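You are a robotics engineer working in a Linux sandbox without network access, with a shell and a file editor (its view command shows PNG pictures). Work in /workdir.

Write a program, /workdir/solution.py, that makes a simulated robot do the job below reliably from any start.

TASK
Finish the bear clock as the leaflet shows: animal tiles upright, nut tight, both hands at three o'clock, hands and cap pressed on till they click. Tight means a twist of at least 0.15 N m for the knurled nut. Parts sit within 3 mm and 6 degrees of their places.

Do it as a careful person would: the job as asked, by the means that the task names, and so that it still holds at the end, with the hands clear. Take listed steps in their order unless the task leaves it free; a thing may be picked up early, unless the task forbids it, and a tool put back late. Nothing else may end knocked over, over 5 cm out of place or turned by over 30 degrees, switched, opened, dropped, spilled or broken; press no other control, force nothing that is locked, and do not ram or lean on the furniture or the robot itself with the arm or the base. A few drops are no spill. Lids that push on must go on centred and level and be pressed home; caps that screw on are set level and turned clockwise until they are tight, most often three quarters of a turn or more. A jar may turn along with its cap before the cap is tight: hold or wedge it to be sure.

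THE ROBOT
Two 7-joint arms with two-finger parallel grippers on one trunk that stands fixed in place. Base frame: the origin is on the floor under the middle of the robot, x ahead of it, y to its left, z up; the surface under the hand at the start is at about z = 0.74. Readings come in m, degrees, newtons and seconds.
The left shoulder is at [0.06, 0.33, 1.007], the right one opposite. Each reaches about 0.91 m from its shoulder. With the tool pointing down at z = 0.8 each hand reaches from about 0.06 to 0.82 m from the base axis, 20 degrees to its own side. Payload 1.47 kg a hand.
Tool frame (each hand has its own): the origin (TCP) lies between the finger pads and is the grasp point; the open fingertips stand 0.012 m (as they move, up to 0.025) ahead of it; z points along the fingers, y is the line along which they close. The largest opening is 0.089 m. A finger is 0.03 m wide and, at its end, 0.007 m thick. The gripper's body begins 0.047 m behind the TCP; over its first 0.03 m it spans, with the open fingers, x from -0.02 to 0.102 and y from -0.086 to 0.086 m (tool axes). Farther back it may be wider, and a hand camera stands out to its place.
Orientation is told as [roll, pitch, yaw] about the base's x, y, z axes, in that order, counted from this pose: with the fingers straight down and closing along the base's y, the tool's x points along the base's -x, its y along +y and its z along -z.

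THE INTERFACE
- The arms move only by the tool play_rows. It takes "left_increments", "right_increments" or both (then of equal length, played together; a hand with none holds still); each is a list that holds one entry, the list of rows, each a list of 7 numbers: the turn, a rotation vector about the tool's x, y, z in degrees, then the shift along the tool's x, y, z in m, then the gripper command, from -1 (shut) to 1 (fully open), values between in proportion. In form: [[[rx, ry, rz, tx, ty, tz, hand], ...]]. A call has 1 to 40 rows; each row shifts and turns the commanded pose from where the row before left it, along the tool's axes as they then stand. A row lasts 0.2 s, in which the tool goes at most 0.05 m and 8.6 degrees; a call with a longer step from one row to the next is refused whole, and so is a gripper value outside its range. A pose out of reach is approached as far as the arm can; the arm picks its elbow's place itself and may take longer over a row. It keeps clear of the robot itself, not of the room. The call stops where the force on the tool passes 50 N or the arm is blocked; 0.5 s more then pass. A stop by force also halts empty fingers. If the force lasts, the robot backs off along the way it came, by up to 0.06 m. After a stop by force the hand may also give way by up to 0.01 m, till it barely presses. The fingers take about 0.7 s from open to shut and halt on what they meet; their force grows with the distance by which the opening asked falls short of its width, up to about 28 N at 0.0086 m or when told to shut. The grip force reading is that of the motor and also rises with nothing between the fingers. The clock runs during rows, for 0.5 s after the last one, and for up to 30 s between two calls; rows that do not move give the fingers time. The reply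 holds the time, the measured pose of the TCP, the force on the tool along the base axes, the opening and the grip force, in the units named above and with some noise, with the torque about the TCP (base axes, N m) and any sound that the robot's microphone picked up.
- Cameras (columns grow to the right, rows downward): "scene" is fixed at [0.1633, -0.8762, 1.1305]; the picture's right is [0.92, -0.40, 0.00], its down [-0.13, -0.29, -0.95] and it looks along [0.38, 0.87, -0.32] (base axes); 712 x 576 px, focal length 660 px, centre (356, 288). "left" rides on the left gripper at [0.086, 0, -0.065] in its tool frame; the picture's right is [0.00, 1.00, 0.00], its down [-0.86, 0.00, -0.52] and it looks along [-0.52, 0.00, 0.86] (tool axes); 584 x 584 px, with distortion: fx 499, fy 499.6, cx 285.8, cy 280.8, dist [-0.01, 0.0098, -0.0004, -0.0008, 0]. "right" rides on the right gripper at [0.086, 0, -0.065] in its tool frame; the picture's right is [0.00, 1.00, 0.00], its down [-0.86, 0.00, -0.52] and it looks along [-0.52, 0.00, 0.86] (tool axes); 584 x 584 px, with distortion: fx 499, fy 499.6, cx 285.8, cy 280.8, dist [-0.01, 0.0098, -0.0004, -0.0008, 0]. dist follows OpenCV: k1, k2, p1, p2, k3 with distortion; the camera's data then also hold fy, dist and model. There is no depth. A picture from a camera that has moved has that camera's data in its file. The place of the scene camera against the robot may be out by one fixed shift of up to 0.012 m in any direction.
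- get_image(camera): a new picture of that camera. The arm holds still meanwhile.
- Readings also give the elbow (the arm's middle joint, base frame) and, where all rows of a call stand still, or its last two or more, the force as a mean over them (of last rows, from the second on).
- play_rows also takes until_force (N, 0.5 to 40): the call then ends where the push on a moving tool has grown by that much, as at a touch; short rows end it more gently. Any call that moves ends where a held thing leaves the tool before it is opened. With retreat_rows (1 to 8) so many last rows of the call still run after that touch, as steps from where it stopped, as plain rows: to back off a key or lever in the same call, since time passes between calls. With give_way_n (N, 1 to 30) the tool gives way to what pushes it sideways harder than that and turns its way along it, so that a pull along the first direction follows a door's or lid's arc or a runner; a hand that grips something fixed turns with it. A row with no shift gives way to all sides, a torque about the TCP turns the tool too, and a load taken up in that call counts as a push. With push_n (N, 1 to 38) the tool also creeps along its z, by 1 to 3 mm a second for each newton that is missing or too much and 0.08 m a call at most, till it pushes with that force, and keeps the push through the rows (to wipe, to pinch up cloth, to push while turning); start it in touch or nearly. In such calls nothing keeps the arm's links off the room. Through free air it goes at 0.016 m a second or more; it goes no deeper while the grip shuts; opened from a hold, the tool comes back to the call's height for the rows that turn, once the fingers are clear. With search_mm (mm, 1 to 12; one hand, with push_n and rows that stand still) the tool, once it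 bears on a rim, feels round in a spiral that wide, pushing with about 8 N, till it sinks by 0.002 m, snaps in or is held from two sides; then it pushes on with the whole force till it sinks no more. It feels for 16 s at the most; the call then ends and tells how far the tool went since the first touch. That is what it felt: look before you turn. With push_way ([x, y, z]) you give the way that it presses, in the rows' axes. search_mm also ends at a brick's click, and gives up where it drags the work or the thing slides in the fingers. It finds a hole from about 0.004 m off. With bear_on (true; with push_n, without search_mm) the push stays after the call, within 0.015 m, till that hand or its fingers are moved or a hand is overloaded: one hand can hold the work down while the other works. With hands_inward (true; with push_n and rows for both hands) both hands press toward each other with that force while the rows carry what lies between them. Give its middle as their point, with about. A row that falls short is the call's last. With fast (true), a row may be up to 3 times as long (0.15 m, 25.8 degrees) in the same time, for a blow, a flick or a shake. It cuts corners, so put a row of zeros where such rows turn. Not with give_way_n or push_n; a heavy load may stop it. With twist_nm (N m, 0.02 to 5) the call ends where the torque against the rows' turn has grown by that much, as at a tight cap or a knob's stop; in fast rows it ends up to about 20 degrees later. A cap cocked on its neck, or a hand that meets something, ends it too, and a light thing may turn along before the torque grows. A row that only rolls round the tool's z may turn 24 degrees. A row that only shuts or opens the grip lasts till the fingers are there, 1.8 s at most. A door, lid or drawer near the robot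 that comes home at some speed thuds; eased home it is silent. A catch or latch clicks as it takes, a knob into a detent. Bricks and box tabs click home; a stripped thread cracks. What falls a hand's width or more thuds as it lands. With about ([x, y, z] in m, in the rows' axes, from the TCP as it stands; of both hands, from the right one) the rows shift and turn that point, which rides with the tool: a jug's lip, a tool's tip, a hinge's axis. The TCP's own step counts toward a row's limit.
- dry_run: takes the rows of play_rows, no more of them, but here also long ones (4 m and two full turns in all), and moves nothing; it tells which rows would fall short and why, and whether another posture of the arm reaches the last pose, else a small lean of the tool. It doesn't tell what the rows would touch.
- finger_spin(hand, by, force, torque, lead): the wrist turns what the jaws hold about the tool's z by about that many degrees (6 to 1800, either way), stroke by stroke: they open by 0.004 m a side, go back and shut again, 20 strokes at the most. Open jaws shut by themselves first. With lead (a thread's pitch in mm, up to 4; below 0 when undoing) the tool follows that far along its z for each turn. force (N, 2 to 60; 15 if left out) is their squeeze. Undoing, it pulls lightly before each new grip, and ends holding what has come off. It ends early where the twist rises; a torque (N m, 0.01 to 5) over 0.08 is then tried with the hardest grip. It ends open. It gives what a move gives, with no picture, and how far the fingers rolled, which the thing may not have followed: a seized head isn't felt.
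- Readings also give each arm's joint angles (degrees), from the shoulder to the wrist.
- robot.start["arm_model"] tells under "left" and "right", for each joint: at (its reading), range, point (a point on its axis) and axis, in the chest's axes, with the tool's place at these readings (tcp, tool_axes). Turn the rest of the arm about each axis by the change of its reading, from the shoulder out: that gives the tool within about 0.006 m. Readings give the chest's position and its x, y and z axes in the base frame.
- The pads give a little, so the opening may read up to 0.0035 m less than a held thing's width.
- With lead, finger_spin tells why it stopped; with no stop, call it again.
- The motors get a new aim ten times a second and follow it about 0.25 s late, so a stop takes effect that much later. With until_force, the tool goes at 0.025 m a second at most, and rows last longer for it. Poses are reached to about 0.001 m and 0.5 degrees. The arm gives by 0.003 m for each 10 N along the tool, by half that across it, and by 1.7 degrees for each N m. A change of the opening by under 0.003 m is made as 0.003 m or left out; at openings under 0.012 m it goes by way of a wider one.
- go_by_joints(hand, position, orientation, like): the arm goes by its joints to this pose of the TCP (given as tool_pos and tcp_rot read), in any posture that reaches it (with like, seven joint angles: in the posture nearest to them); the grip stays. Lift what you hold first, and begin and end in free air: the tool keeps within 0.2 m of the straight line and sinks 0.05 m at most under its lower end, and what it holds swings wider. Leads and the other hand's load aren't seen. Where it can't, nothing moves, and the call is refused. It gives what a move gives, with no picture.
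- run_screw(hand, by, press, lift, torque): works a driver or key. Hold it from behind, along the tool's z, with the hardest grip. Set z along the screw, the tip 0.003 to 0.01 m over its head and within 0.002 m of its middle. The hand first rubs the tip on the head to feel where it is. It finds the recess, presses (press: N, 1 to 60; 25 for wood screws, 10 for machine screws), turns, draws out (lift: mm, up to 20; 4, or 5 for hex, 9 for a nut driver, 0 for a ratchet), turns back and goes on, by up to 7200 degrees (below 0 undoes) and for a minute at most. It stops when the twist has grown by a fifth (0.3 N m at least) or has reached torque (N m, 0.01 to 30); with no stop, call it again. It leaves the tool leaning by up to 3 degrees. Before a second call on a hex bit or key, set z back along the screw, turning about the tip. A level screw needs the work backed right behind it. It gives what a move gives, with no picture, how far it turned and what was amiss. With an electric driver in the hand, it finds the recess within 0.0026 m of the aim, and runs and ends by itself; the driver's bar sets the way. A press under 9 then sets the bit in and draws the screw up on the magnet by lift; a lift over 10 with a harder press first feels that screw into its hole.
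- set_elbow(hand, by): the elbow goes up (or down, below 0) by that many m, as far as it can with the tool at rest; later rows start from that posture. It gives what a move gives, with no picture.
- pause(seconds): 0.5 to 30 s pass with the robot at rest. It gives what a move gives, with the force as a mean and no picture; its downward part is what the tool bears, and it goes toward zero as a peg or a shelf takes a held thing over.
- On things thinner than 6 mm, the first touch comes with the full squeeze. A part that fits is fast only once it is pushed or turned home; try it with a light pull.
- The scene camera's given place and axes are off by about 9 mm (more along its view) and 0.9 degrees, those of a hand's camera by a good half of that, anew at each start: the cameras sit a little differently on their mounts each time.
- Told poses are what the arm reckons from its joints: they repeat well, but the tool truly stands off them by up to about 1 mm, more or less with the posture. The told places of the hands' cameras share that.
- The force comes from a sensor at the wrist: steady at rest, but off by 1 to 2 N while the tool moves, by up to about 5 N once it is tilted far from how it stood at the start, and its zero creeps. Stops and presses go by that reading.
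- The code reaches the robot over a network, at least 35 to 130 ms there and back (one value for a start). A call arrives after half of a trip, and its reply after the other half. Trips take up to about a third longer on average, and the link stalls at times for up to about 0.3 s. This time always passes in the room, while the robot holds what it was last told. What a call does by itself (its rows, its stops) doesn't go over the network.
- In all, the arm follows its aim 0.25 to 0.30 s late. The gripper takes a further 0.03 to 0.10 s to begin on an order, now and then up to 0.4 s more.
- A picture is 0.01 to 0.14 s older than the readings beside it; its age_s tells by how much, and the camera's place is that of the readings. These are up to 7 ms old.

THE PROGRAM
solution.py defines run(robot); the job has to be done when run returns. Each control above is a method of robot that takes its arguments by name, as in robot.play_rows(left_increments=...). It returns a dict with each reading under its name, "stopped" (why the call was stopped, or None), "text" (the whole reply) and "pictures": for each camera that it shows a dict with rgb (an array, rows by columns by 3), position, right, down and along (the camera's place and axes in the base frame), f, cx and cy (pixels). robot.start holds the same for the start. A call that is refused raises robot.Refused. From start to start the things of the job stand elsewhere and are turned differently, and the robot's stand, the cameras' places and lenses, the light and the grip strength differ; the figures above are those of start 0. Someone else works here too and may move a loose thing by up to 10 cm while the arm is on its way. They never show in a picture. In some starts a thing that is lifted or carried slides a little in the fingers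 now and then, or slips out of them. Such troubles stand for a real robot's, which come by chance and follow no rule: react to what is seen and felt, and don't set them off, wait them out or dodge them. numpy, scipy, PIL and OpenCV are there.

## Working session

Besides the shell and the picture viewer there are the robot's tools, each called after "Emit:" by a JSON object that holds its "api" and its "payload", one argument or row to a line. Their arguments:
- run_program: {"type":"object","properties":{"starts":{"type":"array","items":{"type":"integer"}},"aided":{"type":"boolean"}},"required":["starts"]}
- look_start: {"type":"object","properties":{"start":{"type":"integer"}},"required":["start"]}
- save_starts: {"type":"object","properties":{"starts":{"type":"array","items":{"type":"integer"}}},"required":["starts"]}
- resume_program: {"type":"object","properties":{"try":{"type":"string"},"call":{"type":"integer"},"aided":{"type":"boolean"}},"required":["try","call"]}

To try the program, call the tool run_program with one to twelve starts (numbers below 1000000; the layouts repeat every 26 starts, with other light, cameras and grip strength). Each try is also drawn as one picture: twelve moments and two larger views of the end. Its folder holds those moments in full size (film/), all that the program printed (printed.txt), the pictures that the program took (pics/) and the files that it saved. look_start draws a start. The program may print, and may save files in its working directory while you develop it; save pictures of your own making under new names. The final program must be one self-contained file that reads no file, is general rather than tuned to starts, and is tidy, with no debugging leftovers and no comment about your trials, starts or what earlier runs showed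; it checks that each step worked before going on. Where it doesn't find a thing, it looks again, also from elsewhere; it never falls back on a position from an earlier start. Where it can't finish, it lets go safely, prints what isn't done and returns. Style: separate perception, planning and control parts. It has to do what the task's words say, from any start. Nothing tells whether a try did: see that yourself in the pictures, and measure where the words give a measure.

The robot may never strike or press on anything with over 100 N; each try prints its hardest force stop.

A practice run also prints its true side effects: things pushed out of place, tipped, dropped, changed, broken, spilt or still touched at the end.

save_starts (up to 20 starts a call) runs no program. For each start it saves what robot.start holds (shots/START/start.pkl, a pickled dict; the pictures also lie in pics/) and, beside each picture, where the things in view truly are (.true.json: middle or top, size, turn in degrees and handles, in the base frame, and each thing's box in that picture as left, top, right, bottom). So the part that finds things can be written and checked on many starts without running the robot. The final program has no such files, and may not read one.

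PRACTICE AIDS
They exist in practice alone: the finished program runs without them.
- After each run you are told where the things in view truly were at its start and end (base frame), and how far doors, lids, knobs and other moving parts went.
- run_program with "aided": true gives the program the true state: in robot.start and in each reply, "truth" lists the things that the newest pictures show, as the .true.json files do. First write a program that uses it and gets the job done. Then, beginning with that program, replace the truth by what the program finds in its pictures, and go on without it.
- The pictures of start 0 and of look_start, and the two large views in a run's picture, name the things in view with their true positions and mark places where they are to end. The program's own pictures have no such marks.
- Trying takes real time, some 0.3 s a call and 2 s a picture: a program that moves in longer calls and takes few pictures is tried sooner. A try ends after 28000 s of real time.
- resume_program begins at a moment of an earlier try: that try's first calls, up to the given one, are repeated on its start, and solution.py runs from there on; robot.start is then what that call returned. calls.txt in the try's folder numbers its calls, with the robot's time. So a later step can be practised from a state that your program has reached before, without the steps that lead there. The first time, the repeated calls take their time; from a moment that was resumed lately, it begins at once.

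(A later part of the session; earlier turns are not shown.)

```bash
cd /workdir; cat dev/src/20_perception.py
```

```text
# ======================================================================================
# Perception
# ======================================================================================

Sighting = namedtuple("Sighting", "kind pose quality")
Matches = namedtuple("Matches", "points normals pixels weights")


class View:
    """One picture of a hand camera, with the camera's pose and what blocks its sight."""

    def __init__(self, picture, mount, tool, opening):
        self.rgb = np.asarray(picture["rgb"], np.float32)
        self.told = camera_pose(picture)
        self.pose = self.told @ mount
        self.eye = self.pose[:3, 3]
        self.tool = tool
        self.fingers = finger_boxes(tool, opening)
        self.focal = np.array([picture["f"], picture.get("fy", picture["f"])], float)
        self.centre = np.array([picture["cx"], picture["cy"]], float)
        self.distortion = np.array(picture.get("dist", np.zeros(5)), float)

    def project(self, points):
        local = (points - self.eye) @ self.pose[:3, :3]
        depth = np.maximum(local[..., 2], 1e-3)
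        x, y = np.clip(local[..., 0] / depth, -2, 2), np.clip(local[..., 1] / depth, -2, 2)
        k1, k2, p1, p2, k3 = self.distortion
        r2 = np.minimum(x * x + y * y, 1.5)
        radial = 1 + r2 * (k1 + r2 * (k2 + r2 * k3))
        return self.centre + self.focal * np.stack([x * radial + 2 * p1 * x * y + p2 * (r2 + 2 * x * x),
                                                    y * radial + 2 * p2 * x * y + p1 * (r2 + 2 * y * y)], -1)

    def sees(self, points, blockers=(), border=4):
        pixels = self.project(points)
        inside = ((pixels > border) & (pixels < np.array(self.rgb.shape[1::-1]) - 1 - border)).all(-1)
        return inside & ~hidden_by([*self.fingers, *blockers], self.eye, points)

    def colours_at(self, points):
        return sample(self.rgb, self.project(points))

    def pixels_per_metre(self, point):
        return self.focal[0] / max((point - self.eye) @ self.pose[:3, 2], 0.02)

    def trace(self, contour, pose):
        """Pixels of a contour and its outward normals in the picture."""
        pixels = self.project(apply(pose, contour.points))
        along = unit(self.project(apply(pose, contour.points + 1e-4 * contour.tangents)) - pixels)
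        return pixels, np.stack([-along[:, 1], along[:, 0]], 1)


def camera_pose(picture):
    axes = np.array([picture["right"], picture["down"], picture["along"]], float).T
    return frame(picture["position"], Rotation.from_matrix(axes).as_matrix())


def sample(image, pixels):
    """Interpolated values of an image at an array of pixels."""
    shape = pixels.shape[:-1]
    flat = pixels.reshape(-1, 2).astype(np.float32)
    count = len(flat)
    flat = np.concatenate([flat, np.zeros((-count % 512 + 512, 2), np.float32)]).reshape(-1, 512, 2)
    values = cv2.remap(image, flat, None, cv2.INTER_LINEAR, borderMode=cv2.BORDER_REPLICATE)
    return values.reshape(-1, *image.shape[2:])[:count].reshape(*shape, *image.shape[2:])


def log_colour(rgb):
    return np.log(np.asarray(rgb, np.float32) + 8)


def chroma(logs):
    return np.stack([logs[..., 0] - logs[..., 1], logs[..., 2] - logs[..., 1]], -1)


# ---- Fitting a model's edges to a picture ---------------------------------------------

def match_edges(view, contour, pose, reach, blockers=()):
    """For each visible contour point, the clearest edge within `reach` pixels along its normal."""
    contour = selected(contour, view.sees(apply(pose, contour.points), blockers))
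    pixels, normals = view.trace(contour, pose)
    steps = np.arange(-2 * (int(reach) + 3), 2 * (int(reach) + 3) + 1) / 2
    line = pixels[:, None] + normals[:, None] * steps[:, None]
    aside = (normals[:, ::-1] * (1, -1))[:, None]
    profile = sum(sample(view.rgb, line + k * aside) for k in (-1, 0, 1)) / 3
    slope = np.linalg.norm(gaussian_filter1d(profile, 1.6, axis=1, order=1), axis=2)
    contrast = slope / (gaussian_filter1d(profile.mean(2), 4, axis=1) + 25)
    peaks = np.zeros_like(slope)
    peaks[:, 1:-1] = (slope[:, 1:-1] >= slope[:, :-2]) & (slope[:, 1:-1] > slope[:, 2:])
    merit = peaks * np.sqrt(contrast) * np.exp(-0.5 * (steps / reach) ** 2) * (np.abs(steps) <= reach + 0.5)
    best = np.clip(merit.argmax(1), 1, len(steps) - 2)
    rows = np.arange(len(best))
    before, top, after = slope[rows, best - 1], slope[rows, best], slope[rows, best + 1]
    offset = steps[best] + 0.25 * (before - after) / np.minimum(before - 2 * top + after, -1e-6)
    weights = np.clip((contrast[rows, best] - 0.008) / 0.025, 0, 1) * (merit[rows, best] > 0)
    return Matches(contour.points, normals, pixels + normals * np.clip(offset, -reach - 1, reach + 1)[:, None], weights)


def align(view, guess, match, spread, reaches, axes=np.eye(4)):
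    """The pose near `guess` that best explains the matches, and the share of them that agree with it.

    `spread` tells how far the guess may be off: three shifts (mm) and three turns (degrees), along
    and about `axes`, which are given in the thing's own frame.
    """
    spread = np.concatenate([MM * np.array(spread[:3]), np.radians(spread[3:])])
    pivot, back, delta = guess @ axes, inverse(axes), np.zeros(6)
    for reach in reaches:
        found = match(pivot @ nudge(delta) @ back, reach)
        if len(found.points) < 12:
            return guess, 0.0

        def misfit(d):
            return ((view.project(apply(pivot @ nudge(d) @ back, found.points)) - found.pixels) * found.normals).sum(1)

        error = misfit(delta)
        slopes = np.stack([(misfit(delta + 1e-5 * axis) - error) / 1e-5 for axis in np.eye(6)], 1)
        for _ in range(5):
            weighted = slopes.T * (found.weights / (1 + (error / (0.5 * reach)) ** 2) ** 2)
            step = -np.linalg.solve(weighted @ slopes + np.diag(spread ** -2), weighted @ error + delta / spread ** 2)
            delta = delta + step
            error = error + slopes @ step
    return pivot @ nudge(delta) @ back, float(np.mean(np.minimum(found.weights, 1) * (np.abs(error) < 1.0)))


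# ---- The clock ------------------------------------------------------------------------

def spot_clock(view):
    """Rough pose of the clock from its wooden ring and pale dial, or None. Its 12 is the far numeral."""
    cell = 0.002
    xy = grid(np.arange(0.25, 1.05, cell), np.arange(-0.45, 0.45, cell))
    points = at_height(xy, TABLE_Z + CLOCK_HEIGHT)
    tint = chroma(log_colour(view.colours_at(points)))
    seen = view.sees(points)
    tint -= np.median(tint[seen & (np.linalg.norm(tint, axis=-1) < 0.25)], 0)
    wood = (((tint[..., 0] > 0.12) & (tint[..., 1] < -0.10)) * 2.0 - 1) * seen
    radius = np.linalg.norm(grid(*[np.arange(-75, 76) * cell] * 2), axis=-1)
    pattern = np.select([radius < DIAL_RADIUS, radius < CLOCK_RADIUS, radius < 0.15], [-1.0, 1.0, -1.0])
    score = cv2.filter2D(wood, -1, pattern / np.abs(pattern).sum(), borderType=cv2.BORDER_CONSTANT)
    if score.max() < 0.5:
        return None
    centre = points[np.unravel_index(score.argmax(), score.shape)]
    poses = [flat_pose(*centre, yaw) for yaw in np.arange(-15, 15, 0.5)]
    ink = at_height((NUMERALS[:, None] + circle(0.0025, 8)).reshape(-1, 2), 0)
    return min(poses, key=lambda pose: log_colour(view.colours_at(apply(pose, ink))).mean())


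def match_numerals(view, pose, blockers):
    """The centre of the ink of each numeral that is wholly in sight."""
    patch = grid(*[np.arange(-0.0125, 0.0126, 0.0003)] * 2).reshape(-1, 2)
    patch = patch[np.linalg.norm(patch, axis=1) < 0.0125]
    rim = np.linalg.norm(patch, axis=1) > 0.0115
    basis = at_height(patch, 1.0)
    points, pixels = [], []
    for centre in at_height(NUMERALS, DIAL_HEIGHT):
        area = apply(pose, centre + at_height(patch, 0))
        if not view.sees(area[rim][::8], blockers, border=1).all():
            continue
        grey = view.colours_at(area).mean(1)
        paper = grey > 0.85 * np.percentile(grey, 70)
        grey = grey / (basis @ np.linalg.lstsq(basis[paper], grey[paper], rcond=None)[0])
        ink = np.clip(0.85 - grey, 0, None)
        if grey[rim].min() > 0.75 and ink.mean() > 0.01:
            points += [centre] * 2
            pixels += [view.project(ink @ area / ink.sum())] * 2
    count = len(points)
    return Matches(np.reshape(points, (-1, 3)), np.tile(np.eye(2), (count // 2, 1)), np.reshape(pixels, (-1, 2)),
                   np.full(count, 12.0))


def clock_contour():
    square = np.array([(1, -1), (1, 1), (-1, 1), (-1, -1)]) * POCKET_HALF
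    pockets = [flat_contour(pocket_centre(hour) + square, 0, 24) for hour in range(12)]
    return joined(flat_contour(circle(DIAL_RADIUS, 360), DIAL_HEIGHT, 120), *pockets)


CLOCK_CONTOUR = clock_contour()


def fit_clock(view, guess, blockers, rough=False):
    """The clock's exact pose in this view, or None. `rough` allows for a poor guess and camera pose."""
    scale = view.pixels_per_metre(guess[:3, 3]) * MM

    def match(pose, reach):
        edges = match_edges(view, CLOCK_CONTOUR, pose, reach, blockers)
        return Matches(*map(np.concatenate, zip(edges, match_numerals(view, pose, blockers))))

    if rough:
        guess, _ = align(view, guess, lambda pose, reach: match_edges(
            view, selected(CLOCK_CONTOUR, slice(120)), pose, reach, blockers),
            (8, 8, 4, 0.3, 0.3, 1), (10 * scale, 5 * scale))
        pose, quality = align(view, guess, match, (4, 4, 5, 1, 1, 2), (4 * scale, 2 * scale, 3, 2, 1.5))
    else:
        pose, quality = align(view, guess, match, (1.5, 1.5, 0.7, 0.1, 0.1, 0.3), (2 * scale, 3, 1.5))
    return pose if quality > 0.45 else None


def calibrate(shots):
    """How the camera sits on its mount, and the clock's pose, from (told camera pose, clock in the camera) pairs."""
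    probe = at_height(circle(0.1, 4), 0)

    def unpack(x):
        return nudge(x[:6]), flat_pose(x[6], x[7], x[8], np.degrees(x[9]))

    def misfit(x):
        mount, clock = unpack(x)
        errors = [apply(told @ mount @ seen, probe) - apply(clock, probe) for told, seen in shots]
        priors = [x[:3] / 0.005, x[3:6] / 0.01, [(x[8] - TABLE_Z - CLOCK_HEIGHT) / 0.0003]]
        return np.concatenate([np.ravel(errors) / 0.0004, *priors])

    first = shots[0][0] @ shots[0][1]
    result = least_squares(misfit, np.r_[np.zeros(6), first[:3, 3], np.radians(yaw_of(first))], x_scale=1e-3)
    return (*unpack(result.x), float(np.abs(result.fun[:-7]).max() * 0.0004))


# ---- The leaflet ----------------------------------------------------------------------

def find_leaflet(views, clock):
    """The leaflet's pose from the line on the table where its bright, warm paper begins, or None."""
    cell, band = 0.002, 3
    ahead, aside = np.arange(0.06, 0.34, cell), np.arange(-0.38, 0.38, cell)
    table = apply(clock, at_height(grid(ahead, aside), -CLOCK_HEIGHT))
    blockers = [Box(clock, (-0.135, -0.135, -CLOCK_HEIGHT), (0.135, 0.135, 0.002))]
    total, count = np.zeros((2, *table.shape[:2]), np.float32)
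    for view in views:
        paper = cv2.blur(log_colour(view.colours_at(table)) @ np.float32([1.5, 0.5, -1]), (3, 3))
        seen = view.sees(table, blockers)
        seen &= np.roll(seen, band, 0) & np.roll(seen, -band, 0)
        total += np.clip((np.roll(paper, -band, 0) - np.roll(paper, band, 0) - 0.08) / 0.2, 0, 1) * seen
        count += seen
    edge = np.where(count > 0, total / np.maximum(count, 1) - 0.4, 0).astype(np.float32)
    lines = np.array(list(product(np.arange(0.12, 0.28, cell), np.arange(-15, 15.1, 0.5))))
    rows = (lines[:, :1] - np.tan(np.radians(lines[:, 1:])) * aside - ahead[0]) / cell
    along = sample(edge, np.stack(np.broadcast_arrays(np.arange(len(aside)), rows), -1))
    scores = cv2.blur(along, (int(2 * LEAFLET_HALF_WIDTH / cell), 1), borderType=cv2.BORDER_CONSTANT)
    line, middle = np.unravel_index(scores.argmax(), scores.shape)
    if scores.max() < 0.15:
        return None
    return clock @ flat_pose(ahead[0] + cell * rows[line, middle], aside[middle], -CLOCK_HEIGHT, lines[line, 1])


# ---- The parts ------------------------------------------------------------------------

TABLE_TINT = np.array([-0.04, 0.08], np.float32)
FACE_CELL = 0.00075
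FACE_GRID = grid(*[np.arange(-18, 19) * FACE_CELL] * 2)
FACE_MASK = np.linalg.norm(FACE_GRID, axis=-1) < 0.0132


def likeness(tint, kind):
    """From 0 to 1, how well tints (taken against the table's) agree with a kind's colour."""
    own = chroma(log_colour(kind.colour)) - TABLE_TINT
    along = tint @ own / (own @ own)
    aside = np.abs(tint @ (own[::-1] * (1, -1))) / (own @ own)
    return np.clip((along - 0.2 - 1.5 * aside) / 0.25, 0, 1).astype(np.float32)


def normalised(patches):
    """Face patches as unit vectors, without their mean colour and the slope of the light."""
    basis = np.linalg.qr(at_height(FACE_GRID[FACE_MASK], 1.0))[0].astype(np.float32)
    patches = patches - (patches @ basis) @ basis.T
    return unit(patches.reshape(len(patches), -1))


@lru_cache(None)
def face_patterns():
    """Every tile's face at every tenth degree: the labels (kind, yaw) and the normalised patches."""
    labels, patches = [], []
    for kind in TILES:
        canvas = np.full((300, 300, 3), kind.colour, np.float32)
        for mark in kind.marks:
            cv2.fillPoly(canvas, [np.round(mark_outline(mark) * 1e4 + 150).astype(np.int32)], mark[-1])
        canvas = cv2.GaussianBlur(canvas, None, 7)
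        for yaw in range(0, int(kind.symmetry), 10):
            labels.append((kind, yaw))
            patches.append(log_colour(sample(canvas, FACE_GRID[FACE_MASK] @ turn("z", yaw)[:2, :2] * 1e4 + 150)).T)
    return labels, normalised(np.array(patches))


def read_face(view, place, reach=8):
    """The tile whose face best matches the picture near a place (the pose of a foot)."""
    size = FACE_GRID.shape[0]
    xy = grid(*[np.arange(-(size // 2) - reach, size // 2 + reach + 1) * FACE_CELL] * 2)
    blur = max(0.3, 0.5 * FACE_CELL * view.pixels_per_metre(place[:3, 3]))
    pixels = view.project(apply(place, at_height(xy, MARK_HEIGHT)))
    logs = log_colour(sample(cv2.GaussianBlur(view.rgb, None, blur), pixels))
    windows = np.lib.stride_tricks.sliding_window_view(logs, (size, size), axis=(0, 1))[..., FACE_MASK]
    labels, patterns = face_patterns()
    scores = normalised(windows.reshape(-1, *windows.shape[2:])) @ patterns.T
    spot, label = np.unravel_index(scores.argmax(), scores.shape)
    x, y = (np.array(divmod(spot, 2 * reach + 1)) - reach) * FACE_CELL
    kind, yaw = labels[label]
    return Sighting(kind, place @ flat_pose(x, y, 0, yaw), float(scores.max()))


def search_outline(view, mask, kind, place, reach):
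    """The pose near a place at which a part's outline best encloses its colour in `mask`."""
    best = Sighting(kind, place, -1.0)
    shifts = at_height(grid(*[np.arange(-reach, reach + 1e-6, 0.0012)] * 2).reshape(-1, 2), 0)
    moved = view.project(apply(place, shifts)) - view.project(place[:3, 3])
    band = 0.0016 * view.pixels_per_metre(place[:3, 3])
    for yaw in np.arange(0, max(kind.symmetry, 1), 4):
        pose = place @ flat_pose(0, 0, 0, yaw) @ frame((-0.4 * kind.blade, 0, 0))
        outline, _ = part_contours(kind, apply(inverse(pose), view.eye))
        pixels, normals = view.trace(outline, pose)
        pixels = pixels + moved[:, None]
        scores = (sample(mask, pixels - band * normals) - sample(mask, pixels + band * normals)).mean(1)
        if scores.max() > best.quality:
            best = Sighting(kind, shifted(pose, *(place[:3, :3] @ shifts[scores.argmax()])), float(scores.max()))
    return best


def fit_part(view, kind, guess, spread, blockers=(), reach=0.0015, axes=np.eye(4)):
    """A part's exact pose near a guess, with the share of its edges that were found."""
    def match(pose, pixels):
        return match_edges(view, joined(*part_contours(kind, apply(inverse(pose), view.eye))), pose, pixels, blockers)

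    first = max(2.5, reach * view.pixels_per_metre(guess[:3, 3]))
    return Sighting(kind, *align(view, guess, match, spread, np.geomspace(first, 1.5, 4), axes))


RESTING = (3, 3, 0.2, 0.1, 0.1, 8)               # spread of a part that lies on a known surface


def peaks_of(image, size, least):
    smooth = cv2.GaussianBlur(cv2.blur(image, (size, size)), None, 2)
    spots = np.argwhere((smooth >= cv2.dilate(smooth, np.ones((size, size)))) & (smooth > least))
    kept = []
    for spot in spots:
        if all(np.linalg.norm(spot - other) > size for other in kept):
            kept.append(spot)
    return [tuple(spot) for spot in kept]


def find_parts(view, xs, ys, free):
    """All parts that lie on the table within the ranges xs, ys. `free` tells which points show bare table."""
    cell = 0.0015
    points = at_height(grid(np.arange(*xs, cell), np.arange(*ys, cell)), TABLE_Z + 0.009)
    seen = view.sees(points) & free(points)
    if seen.sum() < 400:
        return []
    logs = log_colour(cv2.GaussianBlur(view.rgb, None, 0.7))
    top = sample(logs, view.project(points))
    table = np.median(top[seen], 0)
    top = np.where(seen[..., None], top, table)
    light = cv2.medianBlur(np.clip(40 * top.mean(-1), 0, 255).astype(np.uint8), 41) / 40
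    tint = chroma(top - table)
    striking = np.maximum(np.clip((np.linalg.norm(tint, axis=-1) - 0.15) / 0.1, 0, 1),
                          np.clip((top.mean(-1) - light - 0.12) / 0.15, 0, 1)).astype(np.float32)
    found = []

    def accept(sighting):
        sighting = fit_part(view, sighting.kind, sighting.pose, RESTING)
        outline = apply(sighting.pose, part_contours(sighting.kind, apply(inverse(sighting.pose), view.eye))[0].points)
        if sighting.quality > 0.5 and view.sees(outline).mean() > 0.85:
            found.append(sighting)

    def unclaimed(point):
        return not any(hidden_by(part_boxes(s.kind, s.pose), view.eye, point[None])[0] for s in found)

    for spot in peaks_of(striking, 15, 0.45):
        face = read_face(view, frame(toward_eye(view, points[spot], TABLE_Z + 0.011) * (1, 1, 0) + (0, 0, TABLE_Z)))
        if face.quality > 0.6 and unclaimed(points[spot]):
            accept(face)
    for kind in FITTINGS:
        mask = likeness(chroma(logs - table), kind)
        size = int((0.6 * kind.blade or kind.width) / cell) | 1
        for spot in peaks_of(likeness(tint, kind), size, 0.1 if kind.blade else 0.4):
            if unclaimed(points[spot]):
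                middle = toward_eye(view, points[spot], TABLE_Z + (0.003 if kind.blade else kind.height / 2))
                place = frame((*middle[:2], TABLE_Z))
                outline = search_outline(view, mask, kind, place, 0.004 + 0.25 * kind.blade)
                if outline.quality > 0.55:
                    accept(outline)
    return found


def toward_eye(view, point, z):
    """The point at height z on the line of sight through a point."""
    return point + (view.eye - point) * (z - point[..., 2:]) / (view.eye[2] - point[..., 2:])


def fit_held(view, kind, held):
    """Where a part is in the fingers, given where it was. Between the pads it can only slide, pitch and spin."""
    across = unit(inverse(held)[:3, 1] * (1, 1, 0))
    axes = frame((0, 0, kind.height / 2), np.array([np.cross(across, (0, 0, 1)), across, (0, 0, 1)]).T)
    spin = 4 if kind.blade else 1

    def fit_from(pose, spread):
        return fit_part(view, kind, pose, spread, axes=axes)

    steady = fit_from(view.tool @ held, (1.0, 0.6, 0.5, 0.3, 1.5, spin))
    starts = [view.tool @ shifted(held, x=slide, z=slide) @ axes @ frame(rotation=turn("y", pitch)) @ inverse(axes)
              for slide in np.arange(-0.0075, 0.008, 0.0015) for pitch in (-16, 0, 16)]
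    slid = max((fit_from(pose, (4, 0.6, 4, 0.3, 8, spin)) for pose in starts), key=lambda fit: fit.quality)
    slid = fit_from(slid.pose, (2, 0.6, 2, 0.3, 3, spin))
    differs = np.linalg.norm(slid.pose[:3, 3] - steady.pose[:3, 3]) > 0.002 or angle_between(slid.pose, steady.pose) > 4
    best = slid if slid.quality > steady.quality + (0.05 if differs else 0.25) else steady
    return best._replace(pose=inverse(view.tool) @ best.pose)
```

```bash
cd /workdir; cat dev/src/30_planning.py
```

```text
# ======================================================================================
# Planning
# ======================================================================================

@dataclass
class Scene:
    """What is known of the table."""
    clock: np.ndarray
    leaflet: np.ndarray = None
    loose: list = field(default_factory=list)    # sightings of the parts that lie about
    done: list = field(default_factory=list)     # steps whose part is in its place

    def furniture(self):
        x, y = self.clock[:2, 3]
        boxes = [Box(frame(), (-2, -2, 0), (2, 2, TABLE_Z)),
                 Box(frame(), (x + ROOM_AHEAD, -2, 0), (2, 2, 2)),
                 Box(frame(), (-2, y + ROOM_LEFT, 0), (2, 2, 2)),
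                 Box(frame(), (-2, -2, 0), (2, y - ROOM_RIGHT, TABLE_Z + 0.08))]
        half = LEAFLET_HALF_WIDTH if self.leaflet is not None else 0.31
        foot = self.leaflet if self.leaflet is not None else frame((x + 0.14, y, TABLE_Z))
        sheet = foot @ frame(rotation=turn("y", np.degrees(np.arctan(LEAFLET_SLOPE))))
        return [*boxes, Box(sheet, (-0.003, -half, 0), (0.2, half, LEAFLET_HEIGHT * np.hypot(1, LEAFLET_SLOPE)))]

    def clock_body(self):
        ears = [cylinder(self.clock @ frame((*ear, 0)), EAR_RADIUS, -CLOCK_HEIGHT, 0) for ear in EARS]
        return [cylinder(self.clock, CLOCK_RADIUS, -CLOCK_HEIGHT, 0), *ears]

    def on_clock(self, margin=0.0015):
        parts = [box for step in self.done for box in part_boxes(step.kind, self.clock @ step.seat, margin)]
        return [cylinder(self.clock, 0.003 + margin, 0, SPINDLE_HEIGHT), *parts]

    def obstacles(self, apart_from=None):
        parts = [box for part in self.loose if part is not apart_from for box in part_boxes(part.kind, part.pose, 0)]
        return [*self.furniture(), *self.clock_body(), *self.on_clock(0), *parts]


# ---- The arm's reach and bulk ---------------------------------------------------------

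class Kinematics:
    """One arm's chain. Postures are planned with the third joint at zero, which keeps the elbow up."""

    def __init__(self, model, chest):
        self.zero = np.radians(model["at"])
        self.points = apply(chest, model["point"])
        self.axes = unit(np.array(model["axis"], float) @ chest[:3, :3].T)
        self.tool = chest @ frame(model["tcp"], Rotation.from_matrix(np.array(model["tool_axes"]).T).as_matrix())
        self.shoulder = self.points[1]

    def forward(self, postures):
        """Tool poses, joint places and joint axes for rows of joint angles."""
        angles = np.radians(postures) - self.zero
        moved = np.tile(np.eye(4), (len(angles), 1, 1))
        points, axes = [], []
        for point, axis, angle in zip(self.points, self.axes, angles.T):
            points.append(moved[:, :3, :3] @ point + moved[:, :3, 3])
            axes.append(moved[:, :3, :3] @ axis)
            moved[:, :3, :3] = moved[:, :3, :3] @ Rotation.from_rotvec(np.outer(angle, axis)).as_matrix()
            moved[:, :3, 3] = points[-1] - moved[:, :3, :3] @ point
        return moved @ self.tool, np.stack(points, 1), np.stack(axes, 1)

    def inverse(self, poses):
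        """Joint angles for tool poses, and which of the poses they reach."""
        wrist = poses[:, :3, 3] - 0.25 * poses[:, :3, 2] - self.shoulder
        postures = np.tile([0.0, 20, 0, 100, 0, 75, 0], (len(poses), 1))
        postures[:, 0] = np.degrees(np.arctan2(wrist[:, 1], wrist[:, 0])) * np.sign(self.axes[0, 2])
        tools, _, axes = self.forward(postures)
        rest = tools[:, :3, :3].transpose(0, 2, 1) @ poses[:, :3, :3]
        roll = np.degrees(np.arctan2(rest[:, 1, 0] - rest[:, 0, 1], rest[:, 0, 0] + rest[:, 1, 1]))
        postures[:, 6] = roll * np.sum(axes[:, 6] * tools[:, :3, 2], 1)
        free = [0, 1, 3, 4, 5, 6]
        for _ in range(20):
            tools, points, axes = self.forward(postures)
            twist = Rotation.from_matrix(poses[:, :3, :3] @ tools[:, :3, :3].transpose(0, 2, 1)).as_rotvec()
            error = np.concatenate([poses[:, :3, 3] - tools[:, :3, 3], 0.3 * twist], 1)
            slopes = np.concatenate([np.cross(axes, tools[:, None, :3, 3] - points), 0.3 * axes], 2)[:, free]
            step = np.linalg.solve(slopes @ slopes.transpose(0, 2, 1) + 1e-4 * np.eye(6), slopes @ error[..., None])[..., 0]
            postures[:, free] += np.degrees(step) / np.maximum(1, 2 * np.abs(step).max(1, keepdims=True))
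            postures[:, 3] = np.maximum(postures[:, 3], 25)
        return wrap(postures), np.linalg.norm(error, axis=1) < 0.0005

    def strain(self, poses):
        """Postures for tool poses, and a cost that grows toward a straight elbow or wrist and the roll's ends."""
        postures, reached = self.inverse(poses)
        elbow, swivel, wrist, roll = postures[:, 3], np.abs(postures[:, 4]), postures[:, 5], np.abs(postures[:, 6])
        excess = np.stack([(55 - elbow) / 23, (elbow - 150) / 20, (swivel - 60) / 50, (30 - wrist) / 18,
                           (wrist - 140) / 20, (roll - 110) / 45], 1).clip(0)
        return postures, np.where(reached & (excess.max(1) < 1), (excess ** 2).sum(1), np.inf)

    def clearance(self, postures, opening, obstacles, load=()):
        """The least gap between the obstacles and the arm, its gripper and what that holds."""
        tools, joints, _ = self.forward(postures)
        forearm = joints[:, 3:4] + (joints[:, 5:6] - joints[:, 3:4]) * np.linspace(0, 1, 5)[:, None]
        return np.minimum(gripper_clearance(tools, opening, obstacles, load), distance_to(obstacles, forearm).min(1) - 0.075)


def gripper_clearance(tools, opening, obstacles, load=()):
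    balls = np.array([*gripper_balls(opening), *((*point, 0) for point in load)])
    centres = np.einsum("nij,kj->nki", tools[:, :3, :3], balls[:, :3]) + tools[:, None, :3, 3]
    return (distance_to(obstacles, centres) - balls[:, 3]).min(1)


def load_points(kind, held):
    """Points, in the tool's frame, that stand for a held part."""
    points = [np.stack(np.meshgrid(*(np.linspace(a, b, 2 + int((b - a) / 0.015)) for a, b in zip(box.low, box.high))), -1)
              for box in part_boxes(kind, np.eye(4), 0)]
    return apply(held, np.concatenate([block.reshape(-1, 3) for block in points]))


def gripper_balls(opening):
    """Balls (x, y, z, radius) that enclose the gripper: tightly at the fingertips, amply farther back."""
    tip, inner = fingertip_reach(opening), opening / 2
    finger = [(x, inner + y, tip - back, 0) for x in np.linspace(-PAD_HALF_WIDTH, PAD_HALF_WIDTH, 5)
              for y, back in ((0, 0), (0.007, 0), (0.007, 0.008))]
    finger += [(x, inner + 0.005, tip - back, 0.009) for x in (-0.008, 0.008) for back in (0.016, 0.028)]
    finger += [(x, inner + 0.012, -0.023, 0.014) for x in (-0.007, 0.007)]
    finger += [(0, inner + 0.024, -0.050, 0.028), (0, 0.030, -0.080, 0.034)]
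    body = [(0, 0, -0.115, 0.052), (0, 0, -0.165, 0.055), (0, 0, -0.225, 0.060),
            (0.092, 0, -0.081, 0.031), (0.060, 0, -0.110, 0.025), (-0.045, 0, -0.088, 0.027), (-0.045, 0, -0.112, 0.027)]
    return [*finger, *((x, -y, z, radius) for x, y, z, radius in finger), *body]


def rest_pose(side):
    """Where an arm waits; side is 1 for the left one and -1 for the right."""
    return tool_pose((0.32, 0.34 * side, TABLE_Z + 0.29), 0, 0)


def rest_space(side):
    return Box(rest_pose(side) @ frame(rotation=turn("x", 180)), (-0.4, -0.09, -0.04), (0.13, 0.09, 0.5), 0.05)


def tool_pose(position, heading, tilt):
    """Fingers down with the camera toward `heading`; a positive tilt leans the fingers toward the camera."""
    return frame(position, turn("z", heading) @ turn("y", -tilt) @ np.diag([1.0, -1.0, -1.0]))


# ---- Routes ---------------------------------------------------------------------------

def plan_route(chain, start, goal, opening, obstacles, load=()):
    """Postures that lead from the tool pose start to goal, as low as the obstacles allow, or None."""
    ends, reached = chain.inverse(np.array([start, goal]))
    if not reached[1]:
        return None
    margin = min(0.018, chain.clearance(ends, opening, obstacles, load).min() - 0.002)
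    for pull, level in product((0.0, 0.10, 0.20), TABLE_Z + np.array([0.0, 0.10, 0.13, 0.17, 0.22, 0.32])):
        rise, fall = (shifted(end, z=max(0, level - end[2, 3])) for end in (start, goal))
        detour = [shifted(rise, -pull), shifted(fall, -pull)] if pull else []
        for corners in ([rise, *detour], [*detour, fall], [rise, *detour, fall]):
            postures, reached = chain.inverse(np.array([*corners, goal]))
            path = [ends[0]]
            for posture in postures:
                if np.abs(posture - path[-1]).max() > 0.01:
                    path.append(posture)
            steps = [np.linspace(a, b, 2 + int(np.abs(b - a).max() / 1.5)) for a, b in zip(path, path[1:])]
            if reached.all() and chain.clearance(np.concatenate([ends, *steps]), opening, obstacles, load).min() >= margin:
                return path[1:]
    return None


def plan_carry(chain, start, goal, opening, obstacles, load):
    """Tool poses, one per row, that carry a load slowly and low along a straight line, or None."""
    ends, _ = chain.inverse(np.array([start, goal]))
    count = 2 + int(max(gap_between(start, goal) / 0.02, np.abs(ends[1] - ends[0]).max() / 6))
    poses = chain.forward(np.linspace(*ends, count))[0]
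    poses[:, :2, 3] = np.linspace(start[:2, 3], goal[:2, 3], count)
    levels = min(start[2, 3], goal[2, 3]) + np.arange(0, 0.15, 0.004)
    gaps = []
    for level in levels:
        poses[:, 2, 3] = level
        gaps.append(gripper_clearance(poses, opening, obstacles, load))
    tight = np.array(gaps) < np.minimum(0.012, gaps[-1] - 0.002)
    lowest = np.where(tight, levels[:, None] + 0.004, levels[0]).max(0)
    apart = np.abs(np.arange(count)[:, None] - np.arange(count))
    poses[:, 2, 3] = (lowest - 0.012 * np.maximum(apart - 1, 0)).max(1)
    postures, strain = chain.strain(poses)
    if not np.isfinite(strain).all() or chain.clearance(postures, opening, obstacles, load).min() < 0.004:
        return None
    first, last = (shifted(end, z=max(0, pose[2, 3] - end[2, 3])) for end, pose in ((start, poses[0]), (goal, poses[-1])))
    corners = [start, first, first, *poses[1:-1], last, last, goal, goal]
    return [pose for a, b in zip(corners, corners[1:]) for pose in paced(a, b, 0.025, 8.4)]


def plan_viewpoint(chain, obstacles, target, distance, heading, tilt):
    """A tool pose near the wished heading and tilt whose camera looks at the target, or None.

    The heading counts from the direction in which the arm reaches out.
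    """
    outward = np.degrees(np.arctan2(*(np.asarray(target) - chain.shoulder)[1::-1]))
    poses, costs = [], []
    for more_heading in range(-60, 61, 15):
        for more_tilt in range(-30, 21, 10):
            pose = tool_pose((0, 0, 0), outward + heading + more_heading, tilt + more_tilt)
            poses.append(shifted(pose, *(target - apply(pose, CAMERA_PLACE + distance * CAMERA_VIEW))))
            costs.append((more_heading / 30) ** 2 + (more_tilt / 15) ** 2)
    postures, strain = chain.strain(np.array(poses))
    costs = np.where(chain.clearance(postures, FULL_OPENING, obstacles) > 0.025, costs + 2 * strain, np.inf)
    return poses[int(costs.argmin())] if np.isfinite(costs.min()) else None


# ---- Grasps ---------------------------------------------------------------------------

HOVER = 0.045                                    # height over a grasp from which the camera checks it
JAW_PLAY = 0.011                                 # how much wider than a part the fingers open
GRIP_HEIGHT = {"tile": 0.0058, "rosette": 0.0025, "nut": 0.003, "hand": 0.003, "cap": 0.003}     # fingertips over the foot
ANY_TILT = (0, 10, 20, 27, 33, 38, 42, 46, 52, -10, -20)

# The arm takes the part with the tool at `grasp` in the part's frame, and carries it to the pose `target`.
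Transfer = namedtuple("Transfer", "arm part grasp target cost")


def grasp_pose(kind, heading, tilt, tip_height):
    """The tool in a part's frame, such that the lowest corners of the pads are tip_height over its foot."""
    pose = tool_pose((0, 0, 0), heading, tilt)
    tip = fingertip_reach(kind.width)
    middle = apply(pose, (-0.9 * PAD_HALF_WIDTH * np.tanh(tilt / 20), 0, tip))
    lowest = apply(pose, (-PAD_HALF_WIDTH * np.sign(tilt), 0, tip))
    return shifted(pose, -middle[0], -middle[1], tip_height - lowest[2])


def grasp_choices(kind, tilts, tip_height, skews):
    """Grasps on a part, and a cost for each. With no skew the pads lie flat on it."""
    first, step = {"tile": (0, 90), "rosette": (22.5, 45), "nut": (15, 30)}.get(kind.shape, (0, 15))
    grasps, costs = [], []
    for heading, skew, tilt in product(np.arange(first, 360, step), skews, tilts):
        grasps.append(grasp_pose(kind, heading + skew, tilt, tip_height))
        blade_hidden = (1 - np.cos(np.radians(heading))) / 4 + abs(np.sin(np.radians(heading))) if kind.blade else 0
        costs.append((tilt / (35 if tilt > 0 else 15)) ** 2 + abs(skew) / 10 + blade_hidden)
    return np.array(grasps), np.array(costs)


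def centred_between_pads(kind, held):
    """A part's pose in the tool once the closing pads have centred it and, if it has flats, squared it."""
    if kind.shape in ("tile", "rosette"):
        across = np.degrees(np.arctan2(held[1, 1], held[1, 0]))
        held = held @ flat_pose(0, 0, 0, wrap(across - (22.5 if kind is ROSETTE else 0), 45 if kind is ROSETTE else 90))
    return shifted(held, y=-held[1, 3])


def jaw_opening(kind, grasp):
    """How wide the fingers open for a grasp."""
    across = np.abs(grasp[:2, 1]).sum() if kind.shape == "tile" else 1.0
    return kind.width * (0.3 + 0.7 * across) + JAW_PLAY


def rate_poses(chain, poses, opening, obstacles):
    """The cost of lowering the tool to each pose, with the roll it takes; infinite where that cannot be done."""
    _, first, repeats = np.unique(np.round(poses.reshape(len(poses), -1), 5) + 0.0, axis=0,
                                  return_index=True, return_inverse=True)
    poses = poses[first]
    postures, costs = chain.strain(poses)
    fit = np.flatnonzero(np.isfinite(costs))
    if len(fit):
        above, strain = chain.strain(np.array([shifted(pose, z=HOVER + 0.015) for pose in poses[fit]]))
        gaps = [chain.clearance(postures[fit] + share * (above - postures[fit]), opening, obstacles)
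                for share in (0, 0.15, 0.5, 1)]
        cramped = np.clip(1 - gaps[1] / 0.009, 0, 1)
        costs[fit] += np.where(np.min(gaps, 0) > 0.0004, 0.3 * strain + 3 * cramped ** 2, np.inf)
    return costs[repeats.ravel()], postures[repeats.ravel(), 6]


def plan_transfer(arms, scene, part, targets, tilts, tip_height, skews=(0,)):
    """The cheapest way for one arm to carry a part to one of the target poses, or None."""
    kind, best = part.kind, None
    grasps, awkward = grasp_choices(kind, tilts, tip_height, skews)
    opening = max(jaw_opening(kind, grasp) for grasp in grasps)
    for arm in arms:
        obstacles = [*scene.obstacles(apart_from=part), arm.keep_out]
        pick, pick_roll = rate_poses(arm.chain, part.pose @ grasps, opening, obstacles)
        usable = np.flatnonzero(np.isfinite(pick))
        if not len(usable):
            continue
        places = (np.array(targets)[:, None] @ grasps[usable]).reshape(-1, 4, 4)
        place, place_roll = (values.reshape(len(targets), -1)
                             for values in rate_poses(arm.chain, places, opening, obstacles))
        costs = (pick + awkward)[usable] + place + np.abs(place_roll - pick_roll[usable]) / 600
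        target, grasp = np.unravel_index(costs.argmin(), costs.shape)
        cost = costs.min() + 3 * gap_between(part.pose, targets[target])
        if np.isfinite(cost) and (best is None or cost < best.cost):
            best = Transfer(arm, part, grasps[usable[grasp]], targets[target], cost)
    return best


def plan_seating(arms, scene, part, step):
    """A transfer straight to the part's seat. What is screwed or pressed on needs an upright tool."""
    kind = step.kind
    targets = [scene.clock @ step.seat @ flat_pose(0, 0, 0, yaw) for yaw in np.arange(0, 360, kind.symmetry or 15)]
    tilts = ANY_TILT if kind.shape in ("tile", "rosette") else (0,)
    return plan_transfer(arms, scene, part, targets, tilts, GRIP_HEIGHT[kind.shape])


def nearest_twin(kind, pose, reference):
    """The same resting pose of a symmetric part, told with the turn nearest to the reference's."""
    off = yaw_of(inverse(reference) @ pose)
    return pose @ flat_pose(0, 0, 0, (wrap(off, kind.symmetry) if kind.symmetry else 0) - off)


def free_spot(scene, kind, near, apart_from=None):
    """The place on the bare table, near a wished one, that has room for a part and the fingers round it."""
    x, y = scene.clock[:2, 3]
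    spots = at_height(grid(np.arange(x - ROOM_BEHIND + 0.07, x + 0.1, 0.01), np.arange(y - 0.35, y + 0.35, 0.01)), TABLE_Z)
    spots = spots.reshape(-1, 3)
    room = distance_to(scene.obstacles(apart_from)[1:], spots + (0, 0, MM))
    wanted = max(0.055, kind.blade + 0.015)
    return spots[np.argmin(np.linalg.norm(spots[:, :2] - near, axis=1) + 20 * np.maximum(wanted - room, 0))]


def plan_staging(arms, scene, part, step):
    """A transfer to a place on the table from which the part can be seated, or None."""
    kind, best = part.kind, None
    spot = free_spot(scene, kind, (scene.clock[0, 3] - 0.22, 0), part)
    others = Scene(scene.clock, scene.leaflet, [other for other in scene.loose if other is not part], scene.done)
    for yaw in np.arange(0, kind.symmetry or 1, 45):
        staged = part._replace(pose=flat_pose(*spot, yaw))
        second = plan_seating(arms, others, staged, step)
        targets = [staged.pose @ flat_pose(0, 0, 0, more) for more in np.arange(0, 360, kind.symmetry or 15)]
        first = second and (plan_transfer(arms, scene, part, targets, ANY_TILT, 0.003)
                            or plan_transfer(arms, scene, part, targets, ANY_TILT, 0.003, range(-36, 37, 6)))
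        if first and (best is None or first.cost + second.cost < best.cost):
            best = first._replace(cost=first.cost + second.cost)
    return best


def plan_step(arms, scene, step):
    """The next transfer for a step, and whether it ends in the seat; (None, False) if there is none."""
    def cheapest(planner):
        plans = [planner(arms, scene, part, step) for part in scene.loose if part.kind is step.kind]
        return min(filter(None, plans), key=lambda plan: plan.cost, default=None)

    direct = cheapest(plan_seating)
    if direct and direct.cost < 3.5:
        return direct, True
    staging = cheapest(plan_staging)
    if direct and (staging is None or direct.cost < staging.cost + 1):
        return direct, True
    return staging, False
```

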